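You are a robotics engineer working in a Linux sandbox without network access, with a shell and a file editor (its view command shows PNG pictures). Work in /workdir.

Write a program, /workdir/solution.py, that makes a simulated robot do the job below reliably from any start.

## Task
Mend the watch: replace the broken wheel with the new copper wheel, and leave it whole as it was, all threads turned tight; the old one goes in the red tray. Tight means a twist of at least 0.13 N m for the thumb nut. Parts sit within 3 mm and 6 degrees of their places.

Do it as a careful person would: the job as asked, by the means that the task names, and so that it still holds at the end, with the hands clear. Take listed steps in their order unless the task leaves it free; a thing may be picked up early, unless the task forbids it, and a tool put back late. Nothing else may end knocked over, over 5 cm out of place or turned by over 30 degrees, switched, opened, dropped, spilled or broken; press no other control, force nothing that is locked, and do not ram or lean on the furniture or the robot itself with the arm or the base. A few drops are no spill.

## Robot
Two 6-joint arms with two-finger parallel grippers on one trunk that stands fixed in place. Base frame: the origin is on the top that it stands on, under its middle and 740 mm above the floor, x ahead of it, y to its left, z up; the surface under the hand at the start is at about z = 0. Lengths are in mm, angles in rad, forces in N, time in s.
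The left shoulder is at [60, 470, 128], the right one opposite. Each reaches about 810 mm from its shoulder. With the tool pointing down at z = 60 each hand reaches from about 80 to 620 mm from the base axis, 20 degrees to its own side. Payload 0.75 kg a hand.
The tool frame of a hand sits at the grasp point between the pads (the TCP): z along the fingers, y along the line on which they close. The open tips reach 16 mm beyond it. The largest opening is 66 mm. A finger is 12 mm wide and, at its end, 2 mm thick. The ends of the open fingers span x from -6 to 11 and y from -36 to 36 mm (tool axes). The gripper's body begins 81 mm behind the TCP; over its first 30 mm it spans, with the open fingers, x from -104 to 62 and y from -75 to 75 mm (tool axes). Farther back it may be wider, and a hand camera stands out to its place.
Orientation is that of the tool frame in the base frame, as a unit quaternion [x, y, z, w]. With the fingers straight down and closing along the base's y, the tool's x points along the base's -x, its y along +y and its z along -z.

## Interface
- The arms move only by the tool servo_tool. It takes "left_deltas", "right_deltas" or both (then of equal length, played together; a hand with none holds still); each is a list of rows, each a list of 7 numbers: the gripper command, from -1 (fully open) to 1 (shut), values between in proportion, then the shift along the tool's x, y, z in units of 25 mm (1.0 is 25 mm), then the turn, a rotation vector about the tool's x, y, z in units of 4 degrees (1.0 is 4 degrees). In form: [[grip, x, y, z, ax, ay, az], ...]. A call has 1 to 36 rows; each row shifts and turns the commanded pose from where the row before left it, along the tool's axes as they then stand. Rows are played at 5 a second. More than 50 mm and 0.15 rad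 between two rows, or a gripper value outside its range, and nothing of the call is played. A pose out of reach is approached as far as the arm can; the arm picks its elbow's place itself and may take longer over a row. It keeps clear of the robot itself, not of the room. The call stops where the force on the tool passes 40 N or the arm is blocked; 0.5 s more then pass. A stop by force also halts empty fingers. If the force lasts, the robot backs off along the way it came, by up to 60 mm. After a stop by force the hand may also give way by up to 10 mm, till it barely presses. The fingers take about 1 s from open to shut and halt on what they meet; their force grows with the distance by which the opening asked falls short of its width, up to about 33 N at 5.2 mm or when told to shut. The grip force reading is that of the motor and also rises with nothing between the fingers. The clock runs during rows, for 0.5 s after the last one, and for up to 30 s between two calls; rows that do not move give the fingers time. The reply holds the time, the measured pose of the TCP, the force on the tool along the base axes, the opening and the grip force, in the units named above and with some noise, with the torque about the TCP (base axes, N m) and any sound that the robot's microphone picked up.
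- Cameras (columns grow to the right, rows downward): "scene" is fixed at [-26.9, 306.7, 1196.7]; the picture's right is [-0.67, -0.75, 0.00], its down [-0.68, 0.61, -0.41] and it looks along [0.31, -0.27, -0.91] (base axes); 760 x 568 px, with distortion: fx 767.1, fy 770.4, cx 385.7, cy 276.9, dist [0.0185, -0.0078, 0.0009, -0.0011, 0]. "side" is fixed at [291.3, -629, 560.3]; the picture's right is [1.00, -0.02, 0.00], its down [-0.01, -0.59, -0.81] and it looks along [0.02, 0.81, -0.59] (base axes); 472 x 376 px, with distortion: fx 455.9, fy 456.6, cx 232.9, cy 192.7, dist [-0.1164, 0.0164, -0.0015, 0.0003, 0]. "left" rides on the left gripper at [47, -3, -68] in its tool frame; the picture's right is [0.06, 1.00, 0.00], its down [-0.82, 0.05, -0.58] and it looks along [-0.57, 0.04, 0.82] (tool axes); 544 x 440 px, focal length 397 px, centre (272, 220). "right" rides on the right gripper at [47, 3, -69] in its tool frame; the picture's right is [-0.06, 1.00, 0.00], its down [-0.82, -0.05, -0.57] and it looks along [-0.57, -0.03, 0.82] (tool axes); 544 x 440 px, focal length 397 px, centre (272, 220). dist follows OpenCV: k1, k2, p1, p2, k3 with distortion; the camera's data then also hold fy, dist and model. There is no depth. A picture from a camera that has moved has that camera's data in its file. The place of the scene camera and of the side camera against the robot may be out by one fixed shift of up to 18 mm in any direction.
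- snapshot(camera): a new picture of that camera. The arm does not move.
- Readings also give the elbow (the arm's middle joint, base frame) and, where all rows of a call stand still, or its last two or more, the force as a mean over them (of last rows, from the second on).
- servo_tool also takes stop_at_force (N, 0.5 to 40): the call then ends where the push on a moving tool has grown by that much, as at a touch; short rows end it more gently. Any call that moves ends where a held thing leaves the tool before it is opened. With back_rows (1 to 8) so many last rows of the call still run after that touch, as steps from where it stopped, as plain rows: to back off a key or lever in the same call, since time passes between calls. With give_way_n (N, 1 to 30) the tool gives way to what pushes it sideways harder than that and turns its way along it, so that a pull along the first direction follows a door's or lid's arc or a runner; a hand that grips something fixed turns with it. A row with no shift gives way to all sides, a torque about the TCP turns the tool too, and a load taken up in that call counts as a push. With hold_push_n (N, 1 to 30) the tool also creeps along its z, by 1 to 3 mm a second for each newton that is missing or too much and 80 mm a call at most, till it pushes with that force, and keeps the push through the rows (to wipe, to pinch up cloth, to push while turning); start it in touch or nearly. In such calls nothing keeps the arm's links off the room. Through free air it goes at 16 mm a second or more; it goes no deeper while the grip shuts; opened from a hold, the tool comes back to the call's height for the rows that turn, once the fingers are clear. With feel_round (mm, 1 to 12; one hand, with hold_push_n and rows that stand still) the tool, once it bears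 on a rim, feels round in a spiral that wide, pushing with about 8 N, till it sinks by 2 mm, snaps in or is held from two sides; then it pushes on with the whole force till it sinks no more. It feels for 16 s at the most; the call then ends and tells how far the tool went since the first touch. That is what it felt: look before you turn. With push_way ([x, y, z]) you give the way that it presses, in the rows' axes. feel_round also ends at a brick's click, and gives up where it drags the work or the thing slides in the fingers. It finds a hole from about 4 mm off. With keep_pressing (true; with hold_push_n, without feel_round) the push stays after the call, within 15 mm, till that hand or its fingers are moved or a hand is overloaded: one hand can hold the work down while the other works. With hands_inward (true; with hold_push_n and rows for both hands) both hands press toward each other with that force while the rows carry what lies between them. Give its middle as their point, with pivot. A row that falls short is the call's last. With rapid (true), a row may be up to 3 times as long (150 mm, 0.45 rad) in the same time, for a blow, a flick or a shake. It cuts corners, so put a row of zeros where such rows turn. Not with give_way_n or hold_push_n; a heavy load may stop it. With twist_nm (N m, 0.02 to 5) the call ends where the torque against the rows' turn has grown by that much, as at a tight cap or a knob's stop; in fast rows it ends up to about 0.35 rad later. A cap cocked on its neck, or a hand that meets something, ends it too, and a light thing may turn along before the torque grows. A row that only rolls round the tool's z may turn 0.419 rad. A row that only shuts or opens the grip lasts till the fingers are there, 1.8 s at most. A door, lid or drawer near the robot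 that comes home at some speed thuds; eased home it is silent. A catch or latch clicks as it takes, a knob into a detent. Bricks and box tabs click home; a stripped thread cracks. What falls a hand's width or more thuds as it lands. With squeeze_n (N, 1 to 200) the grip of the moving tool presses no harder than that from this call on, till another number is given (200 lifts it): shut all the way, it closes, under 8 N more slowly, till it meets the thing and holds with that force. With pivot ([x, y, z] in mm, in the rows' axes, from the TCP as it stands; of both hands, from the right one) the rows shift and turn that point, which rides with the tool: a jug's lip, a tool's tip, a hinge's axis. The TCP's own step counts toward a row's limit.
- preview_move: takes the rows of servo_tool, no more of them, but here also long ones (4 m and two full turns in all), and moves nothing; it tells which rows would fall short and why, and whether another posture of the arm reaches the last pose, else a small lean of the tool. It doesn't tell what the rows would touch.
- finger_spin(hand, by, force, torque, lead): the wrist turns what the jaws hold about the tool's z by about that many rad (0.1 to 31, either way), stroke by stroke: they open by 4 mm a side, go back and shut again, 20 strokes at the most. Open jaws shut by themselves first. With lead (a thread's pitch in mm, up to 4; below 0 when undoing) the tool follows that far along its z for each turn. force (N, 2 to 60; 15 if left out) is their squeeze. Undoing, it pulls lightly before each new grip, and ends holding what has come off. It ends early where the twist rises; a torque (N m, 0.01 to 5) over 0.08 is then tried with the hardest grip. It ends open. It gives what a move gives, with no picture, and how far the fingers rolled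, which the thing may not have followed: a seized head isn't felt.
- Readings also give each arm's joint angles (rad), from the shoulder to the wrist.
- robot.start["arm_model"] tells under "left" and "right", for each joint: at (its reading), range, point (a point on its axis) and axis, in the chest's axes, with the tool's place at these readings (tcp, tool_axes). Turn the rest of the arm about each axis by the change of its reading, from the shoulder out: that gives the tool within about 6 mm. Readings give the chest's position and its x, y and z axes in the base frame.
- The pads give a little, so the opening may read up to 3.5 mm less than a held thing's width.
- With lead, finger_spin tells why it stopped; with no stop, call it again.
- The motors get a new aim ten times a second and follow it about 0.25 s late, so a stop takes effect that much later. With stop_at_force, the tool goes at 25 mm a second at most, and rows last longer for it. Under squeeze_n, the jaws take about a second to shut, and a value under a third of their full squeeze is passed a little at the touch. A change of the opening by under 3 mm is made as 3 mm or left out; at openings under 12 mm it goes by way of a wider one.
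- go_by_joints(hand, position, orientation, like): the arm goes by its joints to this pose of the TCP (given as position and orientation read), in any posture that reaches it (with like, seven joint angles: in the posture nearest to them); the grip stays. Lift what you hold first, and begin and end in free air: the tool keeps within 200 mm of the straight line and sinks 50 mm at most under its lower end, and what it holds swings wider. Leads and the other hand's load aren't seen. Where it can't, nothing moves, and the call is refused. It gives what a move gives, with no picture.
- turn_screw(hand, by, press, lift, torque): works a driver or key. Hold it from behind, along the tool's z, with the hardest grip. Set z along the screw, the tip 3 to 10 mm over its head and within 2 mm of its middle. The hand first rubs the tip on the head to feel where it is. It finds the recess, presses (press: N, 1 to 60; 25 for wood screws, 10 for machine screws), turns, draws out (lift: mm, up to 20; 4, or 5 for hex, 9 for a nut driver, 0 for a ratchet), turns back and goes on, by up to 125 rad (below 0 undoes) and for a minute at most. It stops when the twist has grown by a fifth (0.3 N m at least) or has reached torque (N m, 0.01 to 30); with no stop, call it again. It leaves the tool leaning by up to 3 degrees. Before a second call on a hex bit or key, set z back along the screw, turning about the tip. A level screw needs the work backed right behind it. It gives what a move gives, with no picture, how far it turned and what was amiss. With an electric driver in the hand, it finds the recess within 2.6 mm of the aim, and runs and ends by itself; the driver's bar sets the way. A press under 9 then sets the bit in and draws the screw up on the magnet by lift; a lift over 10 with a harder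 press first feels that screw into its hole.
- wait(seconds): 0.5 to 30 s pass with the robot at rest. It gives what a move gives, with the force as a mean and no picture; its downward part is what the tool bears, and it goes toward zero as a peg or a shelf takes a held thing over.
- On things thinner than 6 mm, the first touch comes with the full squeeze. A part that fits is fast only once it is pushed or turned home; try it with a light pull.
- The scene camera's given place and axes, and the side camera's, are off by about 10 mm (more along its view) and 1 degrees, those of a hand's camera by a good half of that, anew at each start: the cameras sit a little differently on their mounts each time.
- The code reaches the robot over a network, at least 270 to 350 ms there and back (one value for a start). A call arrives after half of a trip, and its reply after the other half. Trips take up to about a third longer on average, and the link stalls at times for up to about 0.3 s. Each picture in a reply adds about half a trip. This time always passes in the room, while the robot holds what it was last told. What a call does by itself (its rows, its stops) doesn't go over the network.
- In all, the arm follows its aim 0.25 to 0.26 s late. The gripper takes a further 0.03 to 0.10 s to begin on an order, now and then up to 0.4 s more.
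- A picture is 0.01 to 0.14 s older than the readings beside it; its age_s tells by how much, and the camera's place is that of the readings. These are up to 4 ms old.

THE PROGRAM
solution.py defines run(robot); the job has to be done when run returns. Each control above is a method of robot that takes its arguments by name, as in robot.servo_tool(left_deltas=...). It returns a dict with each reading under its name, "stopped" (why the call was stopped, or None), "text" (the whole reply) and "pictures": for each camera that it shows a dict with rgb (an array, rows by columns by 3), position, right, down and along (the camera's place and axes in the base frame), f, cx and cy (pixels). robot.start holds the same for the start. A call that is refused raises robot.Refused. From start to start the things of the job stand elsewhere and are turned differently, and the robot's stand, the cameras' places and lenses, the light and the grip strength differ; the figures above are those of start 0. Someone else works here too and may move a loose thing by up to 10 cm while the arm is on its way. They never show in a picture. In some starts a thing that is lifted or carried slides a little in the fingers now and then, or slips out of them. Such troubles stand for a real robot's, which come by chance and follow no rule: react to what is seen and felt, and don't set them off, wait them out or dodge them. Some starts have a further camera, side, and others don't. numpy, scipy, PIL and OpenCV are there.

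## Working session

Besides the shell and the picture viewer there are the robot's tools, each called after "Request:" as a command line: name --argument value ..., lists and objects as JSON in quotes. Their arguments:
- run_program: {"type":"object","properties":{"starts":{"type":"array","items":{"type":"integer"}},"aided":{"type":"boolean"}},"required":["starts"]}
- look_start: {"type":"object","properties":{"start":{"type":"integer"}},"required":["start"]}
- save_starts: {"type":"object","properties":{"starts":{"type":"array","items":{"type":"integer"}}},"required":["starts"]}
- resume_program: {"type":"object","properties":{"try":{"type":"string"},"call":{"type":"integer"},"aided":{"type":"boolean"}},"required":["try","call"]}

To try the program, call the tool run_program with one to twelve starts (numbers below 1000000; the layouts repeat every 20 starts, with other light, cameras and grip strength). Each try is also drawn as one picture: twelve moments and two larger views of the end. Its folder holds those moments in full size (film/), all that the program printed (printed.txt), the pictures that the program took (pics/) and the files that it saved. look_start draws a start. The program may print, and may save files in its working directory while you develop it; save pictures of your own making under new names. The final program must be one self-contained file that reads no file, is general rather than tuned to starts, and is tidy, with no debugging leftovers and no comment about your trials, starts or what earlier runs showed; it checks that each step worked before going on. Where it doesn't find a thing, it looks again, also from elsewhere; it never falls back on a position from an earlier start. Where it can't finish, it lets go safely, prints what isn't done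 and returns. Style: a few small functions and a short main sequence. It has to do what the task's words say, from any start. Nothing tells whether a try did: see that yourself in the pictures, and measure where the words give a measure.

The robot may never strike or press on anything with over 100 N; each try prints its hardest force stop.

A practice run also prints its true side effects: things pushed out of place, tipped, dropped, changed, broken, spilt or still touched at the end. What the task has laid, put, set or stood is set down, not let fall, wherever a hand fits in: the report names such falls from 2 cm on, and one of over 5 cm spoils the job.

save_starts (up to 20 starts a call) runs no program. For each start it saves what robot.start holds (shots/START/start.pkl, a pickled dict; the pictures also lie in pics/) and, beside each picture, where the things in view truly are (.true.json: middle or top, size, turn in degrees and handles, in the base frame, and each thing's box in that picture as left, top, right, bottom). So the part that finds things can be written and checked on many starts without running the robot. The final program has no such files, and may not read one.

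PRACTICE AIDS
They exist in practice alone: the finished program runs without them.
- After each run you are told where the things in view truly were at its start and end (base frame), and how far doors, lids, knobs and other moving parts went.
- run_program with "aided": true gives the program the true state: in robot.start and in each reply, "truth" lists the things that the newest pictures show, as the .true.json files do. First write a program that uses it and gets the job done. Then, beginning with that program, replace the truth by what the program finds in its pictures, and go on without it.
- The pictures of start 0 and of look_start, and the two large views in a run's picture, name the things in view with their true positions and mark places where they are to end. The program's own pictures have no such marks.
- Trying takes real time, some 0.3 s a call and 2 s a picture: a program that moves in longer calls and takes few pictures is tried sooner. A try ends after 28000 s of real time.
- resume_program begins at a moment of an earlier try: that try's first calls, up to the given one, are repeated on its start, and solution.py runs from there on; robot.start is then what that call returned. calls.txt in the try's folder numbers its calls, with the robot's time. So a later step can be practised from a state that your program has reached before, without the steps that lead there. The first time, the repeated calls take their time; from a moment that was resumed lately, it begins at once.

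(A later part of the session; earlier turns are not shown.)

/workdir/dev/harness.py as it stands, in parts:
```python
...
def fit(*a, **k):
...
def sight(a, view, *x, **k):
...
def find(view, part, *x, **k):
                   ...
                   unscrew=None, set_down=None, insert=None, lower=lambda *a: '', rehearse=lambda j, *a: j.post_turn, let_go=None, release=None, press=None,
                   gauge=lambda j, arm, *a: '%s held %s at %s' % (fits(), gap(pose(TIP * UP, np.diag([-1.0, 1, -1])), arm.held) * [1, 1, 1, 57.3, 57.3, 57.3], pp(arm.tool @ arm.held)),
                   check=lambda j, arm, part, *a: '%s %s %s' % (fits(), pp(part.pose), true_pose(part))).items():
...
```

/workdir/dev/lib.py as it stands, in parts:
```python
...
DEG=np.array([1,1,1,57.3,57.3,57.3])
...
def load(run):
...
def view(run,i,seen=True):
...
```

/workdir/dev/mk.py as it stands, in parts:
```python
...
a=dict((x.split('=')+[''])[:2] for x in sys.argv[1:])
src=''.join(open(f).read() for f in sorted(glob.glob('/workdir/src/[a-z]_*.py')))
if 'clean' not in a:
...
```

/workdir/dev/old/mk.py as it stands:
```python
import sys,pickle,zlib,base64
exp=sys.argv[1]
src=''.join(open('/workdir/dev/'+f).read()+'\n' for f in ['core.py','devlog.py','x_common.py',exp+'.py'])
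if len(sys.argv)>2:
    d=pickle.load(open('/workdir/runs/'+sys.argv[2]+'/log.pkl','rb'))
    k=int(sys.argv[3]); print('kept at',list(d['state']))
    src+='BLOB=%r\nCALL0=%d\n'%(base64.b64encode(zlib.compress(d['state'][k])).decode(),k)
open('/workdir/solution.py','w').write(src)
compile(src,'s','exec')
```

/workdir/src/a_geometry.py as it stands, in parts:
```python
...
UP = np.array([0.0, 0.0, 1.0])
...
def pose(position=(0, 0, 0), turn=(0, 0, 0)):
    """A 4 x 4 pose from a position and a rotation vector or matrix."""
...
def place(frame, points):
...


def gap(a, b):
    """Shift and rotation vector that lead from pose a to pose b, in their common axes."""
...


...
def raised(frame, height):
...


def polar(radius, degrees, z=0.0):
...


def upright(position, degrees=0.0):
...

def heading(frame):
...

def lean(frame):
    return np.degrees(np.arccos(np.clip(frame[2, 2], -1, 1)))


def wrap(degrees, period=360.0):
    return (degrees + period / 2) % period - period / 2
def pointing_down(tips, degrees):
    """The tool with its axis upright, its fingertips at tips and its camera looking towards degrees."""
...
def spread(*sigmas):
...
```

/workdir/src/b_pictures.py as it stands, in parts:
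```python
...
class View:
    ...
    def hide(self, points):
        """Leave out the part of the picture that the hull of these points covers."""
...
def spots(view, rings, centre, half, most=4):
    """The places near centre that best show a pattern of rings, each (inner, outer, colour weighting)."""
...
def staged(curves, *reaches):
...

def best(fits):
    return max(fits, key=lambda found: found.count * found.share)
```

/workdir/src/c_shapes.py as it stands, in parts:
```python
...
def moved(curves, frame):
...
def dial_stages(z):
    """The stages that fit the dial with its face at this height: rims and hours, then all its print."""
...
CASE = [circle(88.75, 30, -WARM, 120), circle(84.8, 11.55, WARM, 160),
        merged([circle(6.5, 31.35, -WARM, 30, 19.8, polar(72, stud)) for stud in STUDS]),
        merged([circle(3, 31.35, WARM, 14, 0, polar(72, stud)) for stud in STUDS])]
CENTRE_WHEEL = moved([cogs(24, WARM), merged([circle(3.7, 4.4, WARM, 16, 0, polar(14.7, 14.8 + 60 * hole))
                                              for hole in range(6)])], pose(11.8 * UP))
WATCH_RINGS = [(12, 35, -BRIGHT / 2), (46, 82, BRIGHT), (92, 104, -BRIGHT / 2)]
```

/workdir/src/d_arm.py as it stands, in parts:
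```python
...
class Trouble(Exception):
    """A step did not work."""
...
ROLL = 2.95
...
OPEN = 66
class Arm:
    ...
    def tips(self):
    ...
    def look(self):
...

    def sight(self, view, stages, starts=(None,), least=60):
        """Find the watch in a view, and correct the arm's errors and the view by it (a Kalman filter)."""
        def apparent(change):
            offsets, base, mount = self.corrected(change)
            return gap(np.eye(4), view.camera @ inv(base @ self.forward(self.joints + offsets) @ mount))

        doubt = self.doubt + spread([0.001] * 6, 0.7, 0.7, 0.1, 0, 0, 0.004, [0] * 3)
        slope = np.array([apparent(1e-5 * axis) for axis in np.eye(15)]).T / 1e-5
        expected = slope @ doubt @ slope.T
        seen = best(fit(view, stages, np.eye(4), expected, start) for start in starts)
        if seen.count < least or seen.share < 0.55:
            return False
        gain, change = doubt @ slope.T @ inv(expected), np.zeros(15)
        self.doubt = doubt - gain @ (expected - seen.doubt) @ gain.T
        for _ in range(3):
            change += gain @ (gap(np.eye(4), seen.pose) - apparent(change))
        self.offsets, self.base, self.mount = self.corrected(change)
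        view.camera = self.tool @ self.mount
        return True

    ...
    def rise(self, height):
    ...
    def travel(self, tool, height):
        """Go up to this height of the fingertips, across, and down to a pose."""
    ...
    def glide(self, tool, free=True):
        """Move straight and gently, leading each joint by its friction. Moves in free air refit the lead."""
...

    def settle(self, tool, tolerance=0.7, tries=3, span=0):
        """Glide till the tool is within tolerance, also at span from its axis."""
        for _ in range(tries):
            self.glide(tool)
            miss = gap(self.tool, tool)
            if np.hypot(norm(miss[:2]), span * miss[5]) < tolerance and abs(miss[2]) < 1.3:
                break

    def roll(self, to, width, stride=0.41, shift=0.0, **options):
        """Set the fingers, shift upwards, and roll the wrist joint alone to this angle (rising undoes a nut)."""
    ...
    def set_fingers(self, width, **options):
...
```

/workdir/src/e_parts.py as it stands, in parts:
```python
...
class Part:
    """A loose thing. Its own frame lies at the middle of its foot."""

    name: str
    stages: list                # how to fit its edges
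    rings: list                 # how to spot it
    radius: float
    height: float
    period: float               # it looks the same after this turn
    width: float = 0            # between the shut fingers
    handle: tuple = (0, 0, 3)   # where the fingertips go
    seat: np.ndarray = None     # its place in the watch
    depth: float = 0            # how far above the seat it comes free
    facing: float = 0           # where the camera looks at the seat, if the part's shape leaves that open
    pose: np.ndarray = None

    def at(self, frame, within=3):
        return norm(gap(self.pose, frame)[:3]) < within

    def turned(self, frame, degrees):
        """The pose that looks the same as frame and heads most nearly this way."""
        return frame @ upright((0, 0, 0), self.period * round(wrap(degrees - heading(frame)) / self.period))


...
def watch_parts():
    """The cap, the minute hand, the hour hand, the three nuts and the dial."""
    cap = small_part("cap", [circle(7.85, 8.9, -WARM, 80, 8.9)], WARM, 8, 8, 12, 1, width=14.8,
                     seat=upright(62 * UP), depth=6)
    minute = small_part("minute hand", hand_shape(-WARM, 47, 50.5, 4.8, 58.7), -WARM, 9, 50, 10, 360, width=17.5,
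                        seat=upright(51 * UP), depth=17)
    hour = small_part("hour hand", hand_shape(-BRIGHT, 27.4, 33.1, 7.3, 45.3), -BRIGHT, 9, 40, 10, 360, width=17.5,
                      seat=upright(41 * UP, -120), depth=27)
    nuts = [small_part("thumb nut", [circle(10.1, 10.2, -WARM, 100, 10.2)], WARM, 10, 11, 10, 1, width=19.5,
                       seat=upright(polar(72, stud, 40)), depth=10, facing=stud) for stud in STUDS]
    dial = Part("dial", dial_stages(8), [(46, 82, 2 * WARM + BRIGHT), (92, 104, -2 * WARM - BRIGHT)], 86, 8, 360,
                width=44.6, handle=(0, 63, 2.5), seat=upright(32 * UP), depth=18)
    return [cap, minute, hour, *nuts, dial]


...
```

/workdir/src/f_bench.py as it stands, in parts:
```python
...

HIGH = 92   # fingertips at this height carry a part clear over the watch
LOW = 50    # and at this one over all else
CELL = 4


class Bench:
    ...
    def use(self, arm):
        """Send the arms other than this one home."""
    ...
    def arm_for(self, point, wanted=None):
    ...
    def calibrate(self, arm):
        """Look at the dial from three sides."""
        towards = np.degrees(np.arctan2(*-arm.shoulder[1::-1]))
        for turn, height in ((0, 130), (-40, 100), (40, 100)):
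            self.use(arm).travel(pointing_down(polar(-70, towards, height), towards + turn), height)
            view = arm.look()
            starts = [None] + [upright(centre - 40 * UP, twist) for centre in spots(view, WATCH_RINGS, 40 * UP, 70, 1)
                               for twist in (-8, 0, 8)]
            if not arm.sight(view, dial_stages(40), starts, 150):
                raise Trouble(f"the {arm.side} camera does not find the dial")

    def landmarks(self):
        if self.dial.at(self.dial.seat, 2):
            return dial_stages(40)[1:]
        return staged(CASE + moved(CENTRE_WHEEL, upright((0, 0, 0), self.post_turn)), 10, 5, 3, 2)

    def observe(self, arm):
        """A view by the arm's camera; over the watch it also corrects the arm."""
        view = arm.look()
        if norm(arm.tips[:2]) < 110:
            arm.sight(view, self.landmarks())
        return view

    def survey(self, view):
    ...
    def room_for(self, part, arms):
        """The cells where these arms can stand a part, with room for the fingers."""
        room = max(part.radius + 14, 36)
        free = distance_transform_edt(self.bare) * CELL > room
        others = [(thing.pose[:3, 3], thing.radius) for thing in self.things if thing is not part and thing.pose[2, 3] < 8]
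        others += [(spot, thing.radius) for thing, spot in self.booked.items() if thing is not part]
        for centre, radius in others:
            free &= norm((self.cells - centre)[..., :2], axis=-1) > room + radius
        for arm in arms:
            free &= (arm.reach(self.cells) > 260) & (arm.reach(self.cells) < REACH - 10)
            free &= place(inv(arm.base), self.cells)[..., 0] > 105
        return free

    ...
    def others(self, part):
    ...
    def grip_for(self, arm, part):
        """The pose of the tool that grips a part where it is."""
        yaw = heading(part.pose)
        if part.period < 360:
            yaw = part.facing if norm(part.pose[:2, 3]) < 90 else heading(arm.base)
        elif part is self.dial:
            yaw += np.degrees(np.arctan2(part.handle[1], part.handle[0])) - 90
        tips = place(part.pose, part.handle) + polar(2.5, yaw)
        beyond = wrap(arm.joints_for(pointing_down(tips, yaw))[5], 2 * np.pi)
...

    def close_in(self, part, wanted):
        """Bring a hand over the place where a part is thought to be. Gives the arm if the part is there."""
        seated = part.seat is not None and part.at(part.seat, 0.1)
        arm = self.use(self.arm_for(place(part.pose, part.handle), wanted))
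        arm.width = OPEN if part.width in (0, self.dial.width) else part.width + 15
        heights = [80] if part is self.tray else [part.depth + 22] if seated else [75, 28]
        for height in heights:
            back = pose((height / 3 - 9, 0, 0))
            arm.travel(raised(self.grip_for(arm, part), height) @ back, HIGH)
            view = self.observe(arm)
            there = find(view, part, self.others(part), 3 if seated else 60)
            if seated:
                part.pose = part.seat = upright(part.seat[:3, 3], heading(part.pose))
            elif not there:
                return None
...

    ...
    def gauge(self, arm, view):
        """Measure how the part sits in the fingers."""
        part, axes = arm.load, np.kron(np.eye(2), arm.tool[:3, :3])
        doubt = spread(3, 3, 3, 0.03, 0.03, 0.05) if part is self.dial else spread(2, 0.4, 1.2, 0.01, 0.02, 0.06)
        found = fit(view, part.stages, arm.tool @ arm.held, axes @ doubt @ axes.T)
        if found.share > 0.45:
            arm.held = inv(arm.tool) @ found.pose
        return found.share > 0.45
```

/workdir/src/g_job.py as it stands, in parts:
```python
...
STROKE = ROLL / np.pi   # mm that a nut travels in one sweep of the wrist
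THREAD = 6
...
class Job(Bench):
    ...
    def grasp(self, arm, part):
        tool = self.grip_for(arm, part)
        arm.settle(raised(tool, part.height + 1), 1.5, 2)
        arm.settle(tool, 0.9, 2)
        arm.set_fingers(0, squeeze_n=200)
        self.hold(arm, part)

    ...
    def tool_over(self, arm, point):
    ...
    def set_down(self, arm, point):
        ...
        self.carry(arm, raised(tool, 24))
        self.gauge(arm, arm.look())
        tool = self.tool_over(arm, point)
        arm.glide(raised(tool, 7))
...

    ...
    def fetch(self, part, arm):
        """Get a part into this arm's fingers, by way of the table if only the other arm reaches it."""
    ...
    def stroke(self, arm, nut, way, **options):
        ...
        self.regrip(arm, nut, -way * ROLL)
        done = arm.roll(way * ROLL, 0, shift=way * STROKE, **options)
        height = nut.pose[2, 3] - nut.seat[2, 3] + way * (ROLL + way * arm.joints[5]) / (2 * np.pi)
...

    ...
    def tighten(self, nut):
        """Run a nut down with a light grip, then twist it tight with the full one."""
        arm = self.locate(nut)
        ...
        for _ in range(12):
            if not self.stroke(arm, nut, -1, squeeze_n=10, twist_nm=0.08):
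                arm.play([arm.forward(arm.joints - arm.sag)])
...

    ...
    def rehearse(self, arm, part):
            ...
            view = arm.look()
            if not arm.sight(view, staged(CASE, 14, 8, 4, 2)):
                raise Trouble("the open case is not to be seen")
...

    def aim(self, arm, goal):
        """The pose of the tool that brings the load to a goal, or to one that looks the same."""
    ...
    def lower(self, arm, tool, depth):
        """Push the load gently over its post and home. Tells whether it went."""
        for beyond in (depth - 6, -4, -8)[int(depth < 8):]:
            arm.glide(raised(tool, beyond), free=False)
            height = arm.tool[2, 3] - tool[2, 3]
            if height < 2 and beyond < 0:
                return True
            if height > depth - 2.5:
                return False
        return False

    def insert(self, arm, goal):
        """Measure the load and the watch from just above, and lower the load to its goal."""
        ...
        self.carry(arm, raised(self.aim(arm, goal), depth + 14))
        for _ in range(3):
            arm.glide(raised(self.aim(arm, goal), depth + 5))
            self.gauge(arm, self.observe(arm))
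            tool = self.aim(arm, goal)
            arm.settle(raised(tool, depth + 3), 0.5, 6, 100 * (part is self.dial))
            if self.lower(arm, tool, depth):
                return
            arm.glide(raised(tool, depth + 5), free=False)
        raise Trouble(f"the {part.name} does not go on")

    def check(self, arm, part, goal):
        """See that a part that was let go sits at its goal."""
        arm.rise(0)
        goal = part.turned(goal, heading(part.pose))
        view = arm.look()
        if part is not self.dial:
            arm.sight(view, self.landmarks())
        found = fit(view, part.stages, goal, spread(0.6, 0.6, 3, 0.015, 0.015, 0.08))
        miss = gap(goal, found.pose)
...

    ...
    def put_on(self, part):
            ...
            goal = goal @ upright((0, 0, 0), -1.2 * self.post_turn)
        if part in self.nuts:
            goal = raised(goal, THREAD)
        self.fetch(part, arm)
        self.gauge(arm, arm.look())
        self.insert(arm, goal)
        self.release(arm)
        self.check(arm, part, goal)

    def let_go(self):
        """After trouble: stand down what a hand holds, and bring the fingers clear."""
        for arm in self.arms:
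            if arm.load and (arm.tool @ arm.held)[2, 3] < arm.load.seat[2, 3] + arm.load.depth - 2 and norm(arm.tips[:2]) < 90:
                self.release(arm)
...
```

View /workdir/v/s.png

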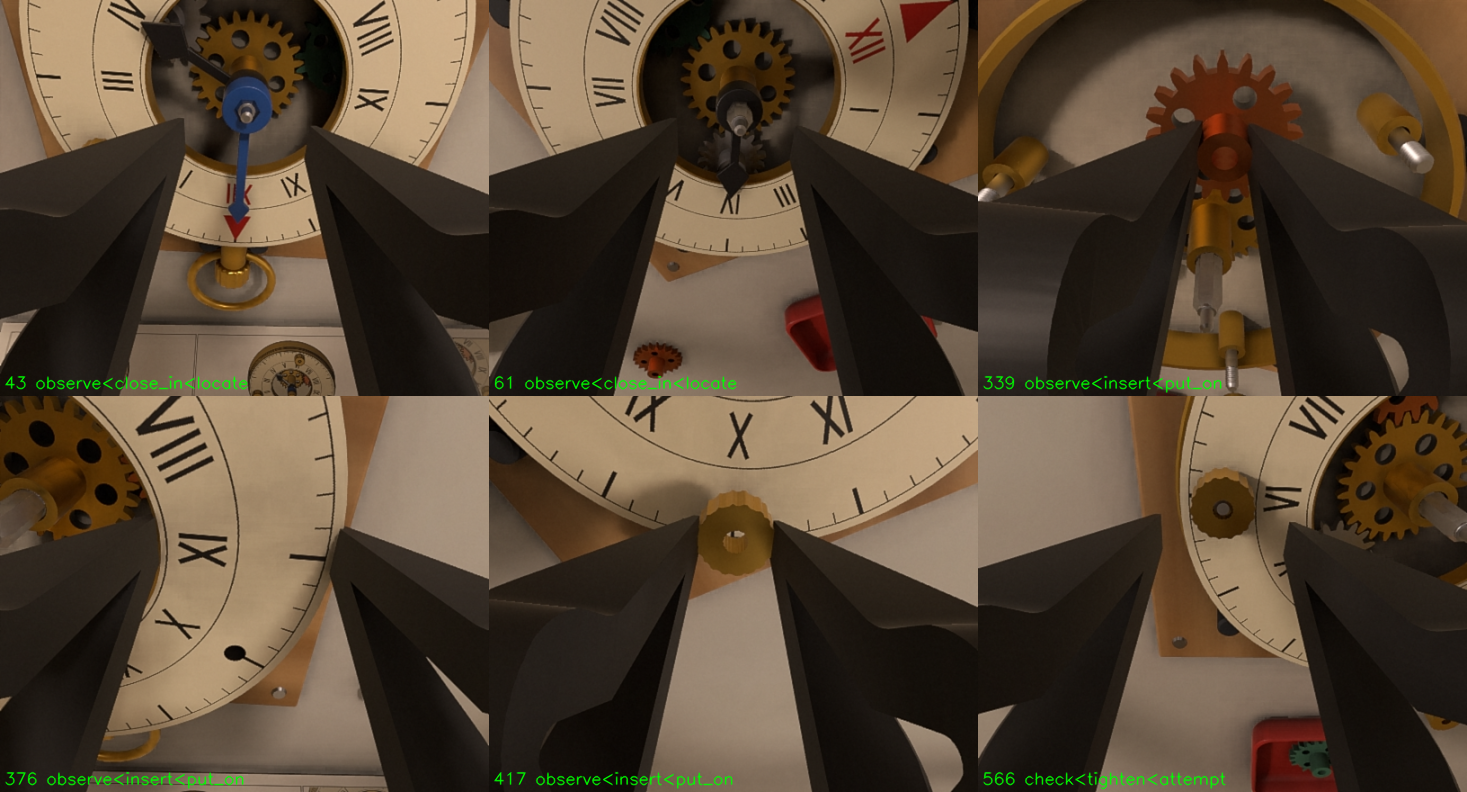

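```bash
cd /workdir; L=runs/016_start0/out.txt; awk '/STEP 1 /{f=1} f' $L | awk '/STEP 2 /{exit} 1' | sed 's/  */ /g' | cut -c1-170 | grep '#'; awk '/STEP 4 /{f=1} f' $L | awk '/STEP 5 /{exit} 1' | sed 's/  */ /g' | cut -c1-170 | grep '#' | grep -v regrip | tail -22
```

```text
 #23 r t43 go<use [ 33.8 -526.7 189. ] y3 l0.1 c [ 2. -1. 7.] F [ 1. 0. -5.] Tz -0.01 o 66.0 
 #24 l t47 go<travel [ 0.5 0.1 95.8] y-0 l0.3 c [ 3. -2. 7.] F [-5. 10. -1.] Tz -0.01 o 30.0 
 #25 PIC left observe<close_in<locate
 #26 l t52 glide<settle [ 1.1 0. 74.4] y-0 l0.5 c [ 3. -2. 13.] F [ 2. -4. -0.] Tz 0.05 o 30.0 
 #27 l t54 glide<settle [ 3.2 -0.4 76.5] y-0 l0.1 c [ 1. -2. 12.] F [ 1. -0. -1.] Tz 0.01 o 30.0 
 #28 l t58 glide<settle [ 2.8 -0.1 62.8] y-0 l0.2 c [ 1. -2. 13.] F [ 1. -1. -1.] Tz -0.03 o 30.0 
 #29 l t60 glide<settle [ 2.6 0.7 63. ] y-0 l0.3 c [ 1. -3. 13.] F [-2. 1. -2.] Tz -0.03 o 30.0 
 #30 l t62 set_fingers<grasp [ 2.2 0.6 63.3] y-0 l0.4 c [ 2. -3. 13.] F [-3. 5. 0.] Tz -0.04 o 14.9 
 #31 l t65 glide<lift [ 2. -0.1 72.3] y-0 l0.5 c [ 1. -1. 14.] F [ 1. 0. -3.] Tz -0.02 o 14.9 heard: pop
 #32 l t66 go<rise [ 1.3 1. 81.7] y-0 l1.4 c [ 2. -3. 22.] F [ 0. 0. -5.] Tz 0.0 o 14.9 
 #33 l t69 go<travel [-98.8 155.6 95.8] y1 l0.2 c [-2. -2. 4.] F [ 5. -7. 1.] Tz -0.03 o 14.9 
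 #34 l t70 go<travel [-98.7 152.7 31.7] y1 l1.2 c [-1. -1. 1.] F [ 1. -2. 4.] Tz 0.03 o 14.9 
 #35 PIC left set_down<park<take_off
 #36 l t74 glide<set_down [-100.7 155.7 10.2] y1 l0.4 c [ 1. -4. 6.] F [ 1. -2. -3.] Tz -0.07 o 14.9 
 #37 l t78 glide<set_down [-101.1 155.7 1.6] y1 l0.3 c [ 2. -4. 3.] F [-2. 2. 4.] Tz -0.05 o 14.9 
 #38 l t79 release<set_down [-101.1 155.6 1.7] y1 l0.3 c [ 2. -4. 7.] F [ 0. -1. -4.] Tz 0.02 o 14.9 
 #39 l t80 set_fingers<release [-101.1 155.2 2.2] y1 l0.4 c [ 2. -4. 7.] F [ 2. -4. -3.] Tz 0.03 o 28.9 
 #40 l t84 glide<release [-99.7 154.3 27.5] y1 l1.2 c [ 1. -3. 4.] F [ 2. -3. 1.] Tz -0.01 o 28.9 
 #80 l t179 glide<settle [36.9 63.8 54.1] y60 l0.2 c [ 1. -2. 10.] F [-2. 2. -1.] Tz -0.03 o 34.0 
 #81 l t182 glide<settle [38.6 64.7 43.6] y60 l0.1 c [-0. -3. 10.] F [-2. 2. -2.] Tz -0.01 o 34.0 
 #82 l t185 glide<settle [36.1 65.5 41.7] y60 l0.3 c [ 2. -4. 11.] F [ 1. -1. -0.] Tz -0.02 o 34.0 
 #83 l t187 set_fingers<grasp [37.5 64.8 42.4] y60 l0.1 c [ 1. -3. 11.] F [-2. 3. -0.] Tz -0.02 o 19.8 
 #86 l t196 roll<stroke [35.9 62. 45.2] y120 l0.1 c [ 1. -2. 9.] F [-1. 2. 2.] Tz 0.02 o 19.6 
 #89 l t207 roll<stroke [36. 61.9 46.3] y120 l0.1 c [ 1. -2. 8.] F [ 1. -3. 6.] Tz 0.02 o 19.3 
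 #92 l t217 roll<stroke [36.6 61.3 45.8] y120 l0.5 c [ 0. -1. 9.] F [ 2. -3. 2.] Tz 0.01 o 19.4 
 #95 l t227 roll<stroke [35.9 62.6 46.8] y120 l0.1 c [ 1. -3. 8.] F [ 0. -0. 4.] Tz 0.0 o 19.8 
 #98 l t237 roll<stroke [35.9 62.3 47.2] y120 l0.2 c [ 1. -2. 9.] F [-3. 4. -3.] Tz -0.02 o 19.8 
 #101 l t247 roll<stroke [36.3 62.1 48.3] y121 l0.3 c [ 0. -2. 9.] F [ 0. -0. 1.] Tz 0.0 o 19.5 
 #104 l t258 roll<stroke [35.6 63.1 48.6] y121 l0.0 c [ 1. -3. 10.] F [-1. 2. -0.] Tz -0.01 o 19.5 
 #105 l t260 glide<lift [35.6 62.8 52.3] y121 l0.1 c [ 1. -3. 12.] F [ 2. -4. -1.] Tz 0.01 o 19.5 
 #106 l t264 glide<lift [34.9 62.6 58.6] y121 l0.3 c [ 2. -2. 12.] F [-0. 1. -2.] Tz -0.05 o 19.4 
 #107 l t265 go<rise [34.4 64.1 81.2] y121 l1.3 c [ 1. -3. 21.] F [ 0. 0. -6.] Tz 0.0 o 19.4 
 #108 l t270 go<travel [103.8 155.8 86.8] y1 l0.5 c [ 2. -2. 15.] F [ 9. -7. 0.] Tz 0.02 o 19.4 
 #109 l t271 go<travel [105.3 155. 33.4] y1 l0.8 c [ 2. -2. 3.] F [ 1. -1. 2.] Tz 0.03 o 19.4 
 #110 PIC left set_down<park<take_off
 #111 l t275 glide<set_down [103.6 157.5 8.3] y1 l0.3 c [ 4. -5. 11.] F [ 0. 0. -1.] Tz -0.03 o 19.4 
 #112 l t278 glide<set_down [106. 156.1 3. ] y1 l0.3 c [ 2. -4. 6.] F [ 1. -0. 7.] Tz 0.04 o 19.4 
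 #113 l t280 release<set_down [106.4 155.8 3.1] y1 l0.4 c [ 3. -3. 10.] F [ 3. -3. 1.] Tz -0.04 o 19.4 
 #114 l t281 set_fingers<release [106.6 155.6 3. ] y1 l0.5 c [ 3. -3. 10.] F [ 4. -4. 0.] Tz -0.03 o 33.4 
 #115 l t284 glide<release [107. 155.8 22.7] y1 l0.5 c [ 2. -3. 13.] F [ 5. -4. -1.] Tz 0.05 o 33.4 
```

```bash
cd /workdir/dev; cat > t2.py <<'EOF'
from lib import *
d=load('016_start0')
r=d['log'][31]['r']; print([k for k in r if not k.startswith(('left','right'))], r.get('heard'))
print([(i,e['r'].get('heard'),e['tag']) for i,e in enumerate(d['log']) if 'heard' in e['r']['text']])
for i in (376,386,354,356):
    v=view('016_start0',i,False)
    f=fit(v,staged(CENTRE_WHEEL,10,5,3,2),np.eye(4),spread(1,1,.7,.003,.003,.006)); print(i,f.share,f.count,gap(np.eye(4),f.pose)*DEG, np.sqrt(np.diag(f.doubt))*DEG)
for i in (566,159,610):
    v=view('016_start0',i,False)
    for s in [(x,y,0) for x in (0,-6,6) for y in (0,-6,6)]:
        f=fit(v,dial_stages(40)[1:],np.eye(4),spread(1.5,1.5,1,.003,.003,.015),pose(s)); print(i,s[:2],'%.2f'%f.share,f.count,(gap(np.eye(4),f.pose)*DEG)[[0,1,5]],end=' | ')
    print()
EOF
python3 t2.py
```

```text
['stopped', 'text', 'time', 'chest position', 'chest axes', 'heard', 'truth', 'pictures'] pop
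[(31, 'pop', 'glide<lift<take')]
376 0.6363636363636364 112 [-0.69  0.18  0.69 -0.03 -0.02 -0.17] [0.13 0.16 0.32 0.16 0.16 0.15]
386 0.6153846153846154 112 [-0.71  0.23  0.86 -0.01 -0.04 -0.29] [0.14 0.17 0.34 0.16 0.16 0.16]
354 0.7511520737327189 163 [ 0.2   0.3  -0.28 -0.01  0.01 -0.06] [0.12 0.15 0.4  0.17 0.17 0.14]
356 0.6571428571428571 138 [-0.18 -0.17  0.3  -0.01 -0.01 -0.08] [0.13 0.16 0.37 0.16 0.16 0.14]
566 (0, 0) 0.93 114 [ 0.02  2.1  -1.72] | 566 (0, -6) 0.28 35 [ 1.17 -1.47  1.13] | 566 (0, 6) 0.93 114 [ 0.02  2.1  -1.72] | 566 (-6, 0) 0.26 33 [-2.99  0.61 -0.86] | 566 (-6, -6) 0.12 17 [-2.31 -3.25  0.36] | 566 (-6, 6) 0.93 114 [ 0.02  2.1  -1.72] | 566 (6, 0) 0.24 28 [ 2.88 -0.3   1.11] | 566 (6, -6) 0.25 31 [ 4.09 -2.56 -0.75] | 566 (6, 6) 0.13 14 [ 3.05  1.83 -0.46] | 
159 (0, 0) 0.23 30 [-0.9   2.53 -0.29] | 159 (0, -6) 0.08 14 [-0.46 -6.18  0.94] | 159 (0, 6) 0.92 113 [-0.21  6.04 -0.65] | 159 (-6, 0) 0.14 17 [-5.41  1.29 -2.95] | 159 (-6, -6) 0.11 16 [-4.18 -1.97 -1.46] | 159 (-6, 6) 0.76 94 [-0.17  5.96 -0.74] | 159 (6, 0) 0.12 18 [5.6  0.96 0.01] | 159 (6, -6) 0.13 24 [ 4.51 -4.75 -0.23] | 159 (6, 6) 0.21 27 [3.44 5.51 2.21] | 
610 (0, 0) 0.11 13 [-0.75 -0.22  0.1 ] | 610 (0, -6) 0.09 11 [ 1.18 -4.87 -1.55] | 610 (0, 6) 0.76 80 [-0.2   6.25 -1.44] | 610 (-6, 0) 0.17 18 [-4.27  0.53 -1.05] | 610 (-6, -6) 0.09 11 [-3.87 -2.93 -1.54] | 610 (-6, 6) 0.11 12 [-3.35  5.69 -0.95] | 610 (6, 0) 0.14 16 [ 4.88 -0.25  0.66] | 610 (6, -6) 0.12 16 [ 5.67 -5.6   0.41] | 610 (6, 6) 0.21 22 [3.54 5.73 1.63] | 
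```

```bash
cd /workdir; python3 - <<'EOF'
def sub(p,*pairs):
    p='/workdir/src/'+p; s=open(p).read()
    for a,b in zip(pairs[::2],pairs[1::2]):
        assert s.count(a)==1,(p,a,s.count(a))
        s=s.replace(a,b)
    open(p,'w').write(s)
sub('a_geometry.py','''def lean(frame):
    return np.degrees(np.arccos(np.clip(frame[2, 2], -1, 1)))


''','')
sub('b_pictures.py','''def best(fits):
    return max(fits, key=lambda found: found.count * found.share)
''','''def best(fits, enough=1.0):
    """The best of these fits, or the first of which this share agrees."""
    tried = []
    for found in fits:
        if found.share > enough and found.count > 50:
            return found
        tried.append(found)
    return max(tried, key=lambda found: found.count * found.share)
''')
sub('d_arm.py','''    def sight(self, view, stages, starts=(None,), least=60):
        """Find the watch in a view, and correct the arm's errors and the view by it (a Kalman filter)."""''',
'''    def sight(self, view, stages, share, starts):
        """Find this share of the watch's edges in a view, and correct the arm by them (a Kalman filter)."""''',
'''spread([0.001] * 6, 0.7, 0.7, 0.1, 0, 0, 0.004, [0] * 3)''','''spread([0.001] * 6, 0.5, 0.5, 0.1, 0, 0, 0.002, [0] * 3)''',
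'''        seen = best(fit(view, stages, np.eye(4), expected, start) for start in starts)
        if seen.count < least or seen.share < 0.55:''','''        seen = best((fit(view, stages, np.eye(4), expected, start) for start in starts), share + 0.15)
        if seen.count < 50 or seen.share < share:''',
'''    def settle(self, tool, tolerance=0.7, tries=3, span=0):
        """Glide till the tool is within tolerance, also at span from its axis."""
        for _ in range(tries):
            self.glide(tool)
            miss = gap(self.tool, tool)
            if np.hypot(norm(miss[:2]), span * miss[5]) < tolerance and abs(miss[2]) < 1.3:
                break
''','''    def settle(self, tool, level, upward, span=0):
        """Glide till the tool is within these tolerances, also at span from its axis."""
        for tries in range(7):
            miss = gap(self.tool, tool)
            high = abs(miss[2]) > upward
            if np.hypot(norm(miss[:2]), span * miss[5]) < level * (1 + tries / 10) and not high:
                break
            self.glide(tool if high else raised(tool, -miss[2]))
''')
sub('f_bench.py','HIGH = 92 ','HIGH = 98 ',
'''CELL = 4
''','''CELL = 4
NEARBY = sorted((pose((x, y, 0)) for x in range(-6, 7, 3) for y in range(-6, 7, 3)), key=lambda start: norm(start[:2, 3]))
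''',
'''        for turn, height in ((0, 130), (-40, 100), (40, 100)):
            self.use(arm).travel(pointing_down(polar(-70, towards, height), towards + turn), height)
            view = arm.look()
            starts = [None] + [upright(centre - 40 * UP, twist) for centre in spots(view, WATCH_RINGS, 40 * UP, 70, 1)
                               for twist in (-8, 0, 8)]
            if not arm.sight(view, dial_stages(40), starts, 150):
                raise Trouble(f"the {arm.side} camera does not find the dial")

    def landmarks(self):
        if self.dial.at(self.dial.seat, 2):
            return dial_stages(40)[1:]
        return staged(CASE + moved(CENTRE_WHEEL, upright((0, 0, 0), self.post_turn)), 10, 5, 3, 2)

    def observe(self, arm):
        """A view by the arm's camera; over the watch it also corrects the arm."""
        view = arm.look()
        if norm(arm.tips[:2]) < 110:
            arm.sight(view, self.landmarks())
        return view
''','''        for turn, back, height in ((0, 70, 130), (-70, 50, 110), (70, 50, 110), (0, 0, 110)):
            self.use(arm).travel(pointing_down(polar(-back, towards + turn, height), towards + turn), height)
            view = arm.look()
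            starts = [None] + [upright(centre - 40 * UP, twist) for centre in spots(view, WATCH_RINGS, 40 * UP, 70, 1)
                               for twist in (0, -8, 8)]
            if not arm.sight(view, dial_stages(40), 0.7, starts + NEARBY):
                raise Trouble(f"the {arm.side} camera does not find the dial")

    def landmarks(self, arm):
        """The edges of the watch that are in sight, and the share of them that has to be found."""
        if self.dial.at(self.dial.seat, 2):
            return dial_stages(40)[1:], 0.7
        wheel = moved(CENTRE_WHEEL, upright((0, 0, 0), self.post_turn))
        return staged(wheel if arm.load is self.dial else wheel + CASE, 10, 5, 3, 2), 0.5

    def observe(self, arm):
        """A view by the arm's camera. It measures the load and, over the watch, corrects the arm."""
        view = arm.look()
        if arm.load:
            self.gauge(arm, view)
        if norm(arm.tips[:2]) < 95:
            arm.doubt = arm.doubt + spread([0] * 6, 1, 1, 0, 0, 0, 0.01, [0] * 3)
            if not arm.sight(view, *self.landmarks(arm), NEARBY):
                raise Trouble("the watch is not where it was")
        return view
''',
'''            free &= place(inv(arm.base), self.cells)[..., 0] > 105
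''','''            free &= (place(inv(arm.base), self.cells)[..., 0] > 105) & (self.cells[..., 0] < 50)
''',
'''    def close_in(self, part, wanted):
        """Bring a hand over the place where a part is thought to be. Gives the arm if the part is there."""
        seated = part.seat is not None and part.at(part.seat, 0.1)
        arm = self.use(self.arm_for(place(part.pose, part.handle), wanted))
        arm.width = OPEN if part.width in (0, self.dial.width) else part.width + 15
        heights = [80] if part is self.tray else [part.depth + 22] if seated else [75, 28]
        for height in heights:
            back = pose((height / 3 - 9, 0, 0))
            arm.travel(raised(self.grip_for(arm, part), height) @ back, HIGH)
            view = self.observe(arm)
            there = find(view, part, self.others(part), 3 if seated else 60)
''','''    def hover(self, arm, part, height):
        """Bring the hand this high over the place where a part is thought to be, and look."""
        if not arm.load:
            arm.width = part.width + 15 if 0 < part.width < 30 else OPEN
        self.use(arm).travel(raised(self.grip_for(arm, part), height) @ pose((height / 3 - 9, 0, 0)), HIGH)
        return self.observe(arm)

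    def close_in(self, part, wanted):
        """Look for a part where it is thought to be. Gives the arm that hangs over it if it is there."""
        seated = part.seat is not None and part.at(part.seat, 0.1)
        arm = self.arm_for(place(part.pose, part.handle), wanted)
        for height in [80] if part is self.tray else [part.depth + 22] if seated else [75, 28]:
            there = find(self.hover(arm, part, height), part, self.others(part), 3 if seated else 60)
''',
'''        """Measure how the part sits in the fingers."""''','''        """Measure how the load sits in the fingers, and leave it out of the view."""''',
'''        found = fit(view, part.stages, arm.tool @ arm.held, axes @ doubt @ axes.T)
        if found.share > 0.45:
            arm.held = inv(arm.tool) @ found.pose
        return found.share > 0.45
''','''        guess = arm.tool @ arm.held
        found = best((fit(view, part.stages, guess, axes @ doubt @ axes.T, raised(guess, -slide)) for slide in (0, 3, 6)), 0.7)
        if found.share > 0.45:
            arm.held = inv(arm.tool) @ found.pose
        if part is not self.dial:
            edges = place(arm.tool @ arm.held, np.concatenate([curve.points for curve in part.stages[0][0]]))
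            view.hide(np.r_[edges, edges - edges[:, 2:] * UP + (arm.tool @ arm.held)[2, 3] * UP])
''')
sub('g_job.py','''        arm.settle(raised(tool, part.height + 1), 1.5, 2)
        arm.settle(tool, 0.9, 2)
        arm.set_fingers(0, squeeze_n=200)''','''        arm.settle(raised(tool, part.height + 2), 1.8, 4)
        arm.settle(tool, 1.2, 1.3)
        arm.set_fingers(0)''',
'''        self.gauge(arm, arm.look())
        tool = self.tool_over(arm, point)''','''        self.observe(arm)
        tool = self.tool_over(arm, point)''',
'''        done = arm.roll(way * ROLL, 0, shift=way * STROKE, **options)''',
'''        ending = way < 0 and nut.at(nut.seat, 0.9)
        done = arm.roll(way * ROLL, 0, 0.2 if ending else 0.41, way * STROKE * (not ending), **options)''',
'''"""Run a nut down with a light grip, then twist it tight with the full one."""''','''"""Run a nut down till it bears, then twist it tight slowly."""''',
'''squeeze_n=10, twist_nm=0.08''','twist_nm=0.1',
'''                arm.set_fingers(0, squeeze_n=200)
''','''                arm.set_fingers(0)
''',
'''            if not arm.sight(view, staged(CASE, 14, 8, 4, 2)):''','''            if not arm.sight(view, staged(CASE, 14, 8, 4, 2), 0.5, NEARBY):''',
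'''        for beyond in (depth - 6, -4, -8)[int(depth < 8):]:
            arm.glide(raised(tool, beyond), free=False)
            height = arm.tool[2, 3] - tool[2, 3]
            if height < 2 and beyond < 0:
                return True
            if height > depth - 2.5:
                return False
        return False
''','''        snaps = arm.load is self.cap
        for beyond in (-4, -8, -12, -16, -20, -24) if snaps else (depth - 6, -4, -8)[int(depth < 8):]:
            arm.glide(raised(tool, beyond), free=False)
            height = arm.tool[2, 3] - tool[2, 3]
            if "click" in (arm.reply.get("heard") or "") if snaps else height < 2 and beyond < 0:
                return True
            if height > depth - (0.5 if snaps else 2.5):
                return False
        return False
''',
'''        for _ in range(3):
            arm.glide(raised(self.aim(arm, goal), depth + 5))
            self.gauge(arm, self.observe(arm))
            tool = self.aim(arm, goal)
            arm.settle(raised(tool, depth + 3), 0.5, 6, 100 * (part is self.dial))
            if self.lower(arm, tool, depth):
                return
            arm.glide(raised(tool, depth + 5), free=False)
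''','''        arm.glide(raised(self.aim(arm, goal), depth + 5))
        for _ in range(5):
            self.observe(arm)
            tool = self.aim(arm, goal)
            arm.settle(raised(tool, depth + 4), 0.5, 2.2, 100 * (part is self.dial))
            if self.lower(arm, tool, depth):
                return
            arm.glide(raised(tool, depth + 5), free=False)
''',
'''        arm.rise(0)
        goal = part.turned(goal, heading(part.pose))
        view = arm.look()
        if part is not self.dial:
            arm.sight(view, self.landmarks())
        found''','''        part.pose = goal = part.turned(goal, heading(part.pose))
        view = arm.look() if part is self.dial else self.hover(arm, part, 24)
        found''',
'''        if part in self.nuts:
            goal = raised(goal, THREAD)
        self.fetch(part, arm)
        self.gauge(arm, arm.look())
        self.insert(arm, goal)
''','''        if part in self.nuts:
            goal = raised(goal, THREAD)
        self.fetch(part, arm)
        self.observe(arm)
        if part in (self.hour, self.minute):
            self.insert(arm, upright((0, 0, 0), self.post_turn) @ goal)
            if abs(self.post_turn) > 2:
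                arm.glide(arm.tool @ arm.held @ upright((0, 0, 0), -self.post_turn) @ inv(arm.held), free=False)
                self.post_turn = 0.0
        else:
            self.insert(arm, goal)
''')
EOF
sed -i "s/gauge=lambda j, arm, \*a: '%s held/gauge=lambda j, arm, *a: '%s held/" dev/harness.py; python3 dev/mk.py
```

```text
1233 lines
```

```bash
cd /workdir; cat > dev/ed.py <<'EOF'
def sub(p,*pairs):
    p='/workdir/src/'+p; s=open(p).read()
    for a,b in zip(pairs[::2],pairs[1::2]):
        assert s.count(a)==1,(p,a,s.count(a))
        s=s.replace(a,b)
    open(p,'w').write(s)
EOF
cd dev; python3 - <<'EOF'
from ed import sub
sub('f_bench.py','''        yaw = heading(part.pose)
        if part.period < 360:
            yaw = part.facing if norm(part.pose[:2, 3]) < 90 else heading(arm.base)
        elif part is self.dial:
            yaw += np.degrees(np.arctan2(part.handle[1], part.handle[0])) - 90
''','''        if part.period == 360:
            yaw = part.facing + heading(part.pose) - heading(part.seat)
        else:
            yaw = part.facing if norm(part.pose[:2, 3]) < 90 else heading(arm.base)
''')
sub('e_parts.py','''seat=upright(41 * UP, -120), depth=27)''','''seat=upright(41 * UP, -120), depth=27, facing=-90)''',
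'''# where the camera looks at the seat, if the part's shape leaves that open''','''# where the hand's camera looks when the part is gripped at its seat''')
EOF
cd ..; python3 dev/mk.py
```

```text
1232 lines
```

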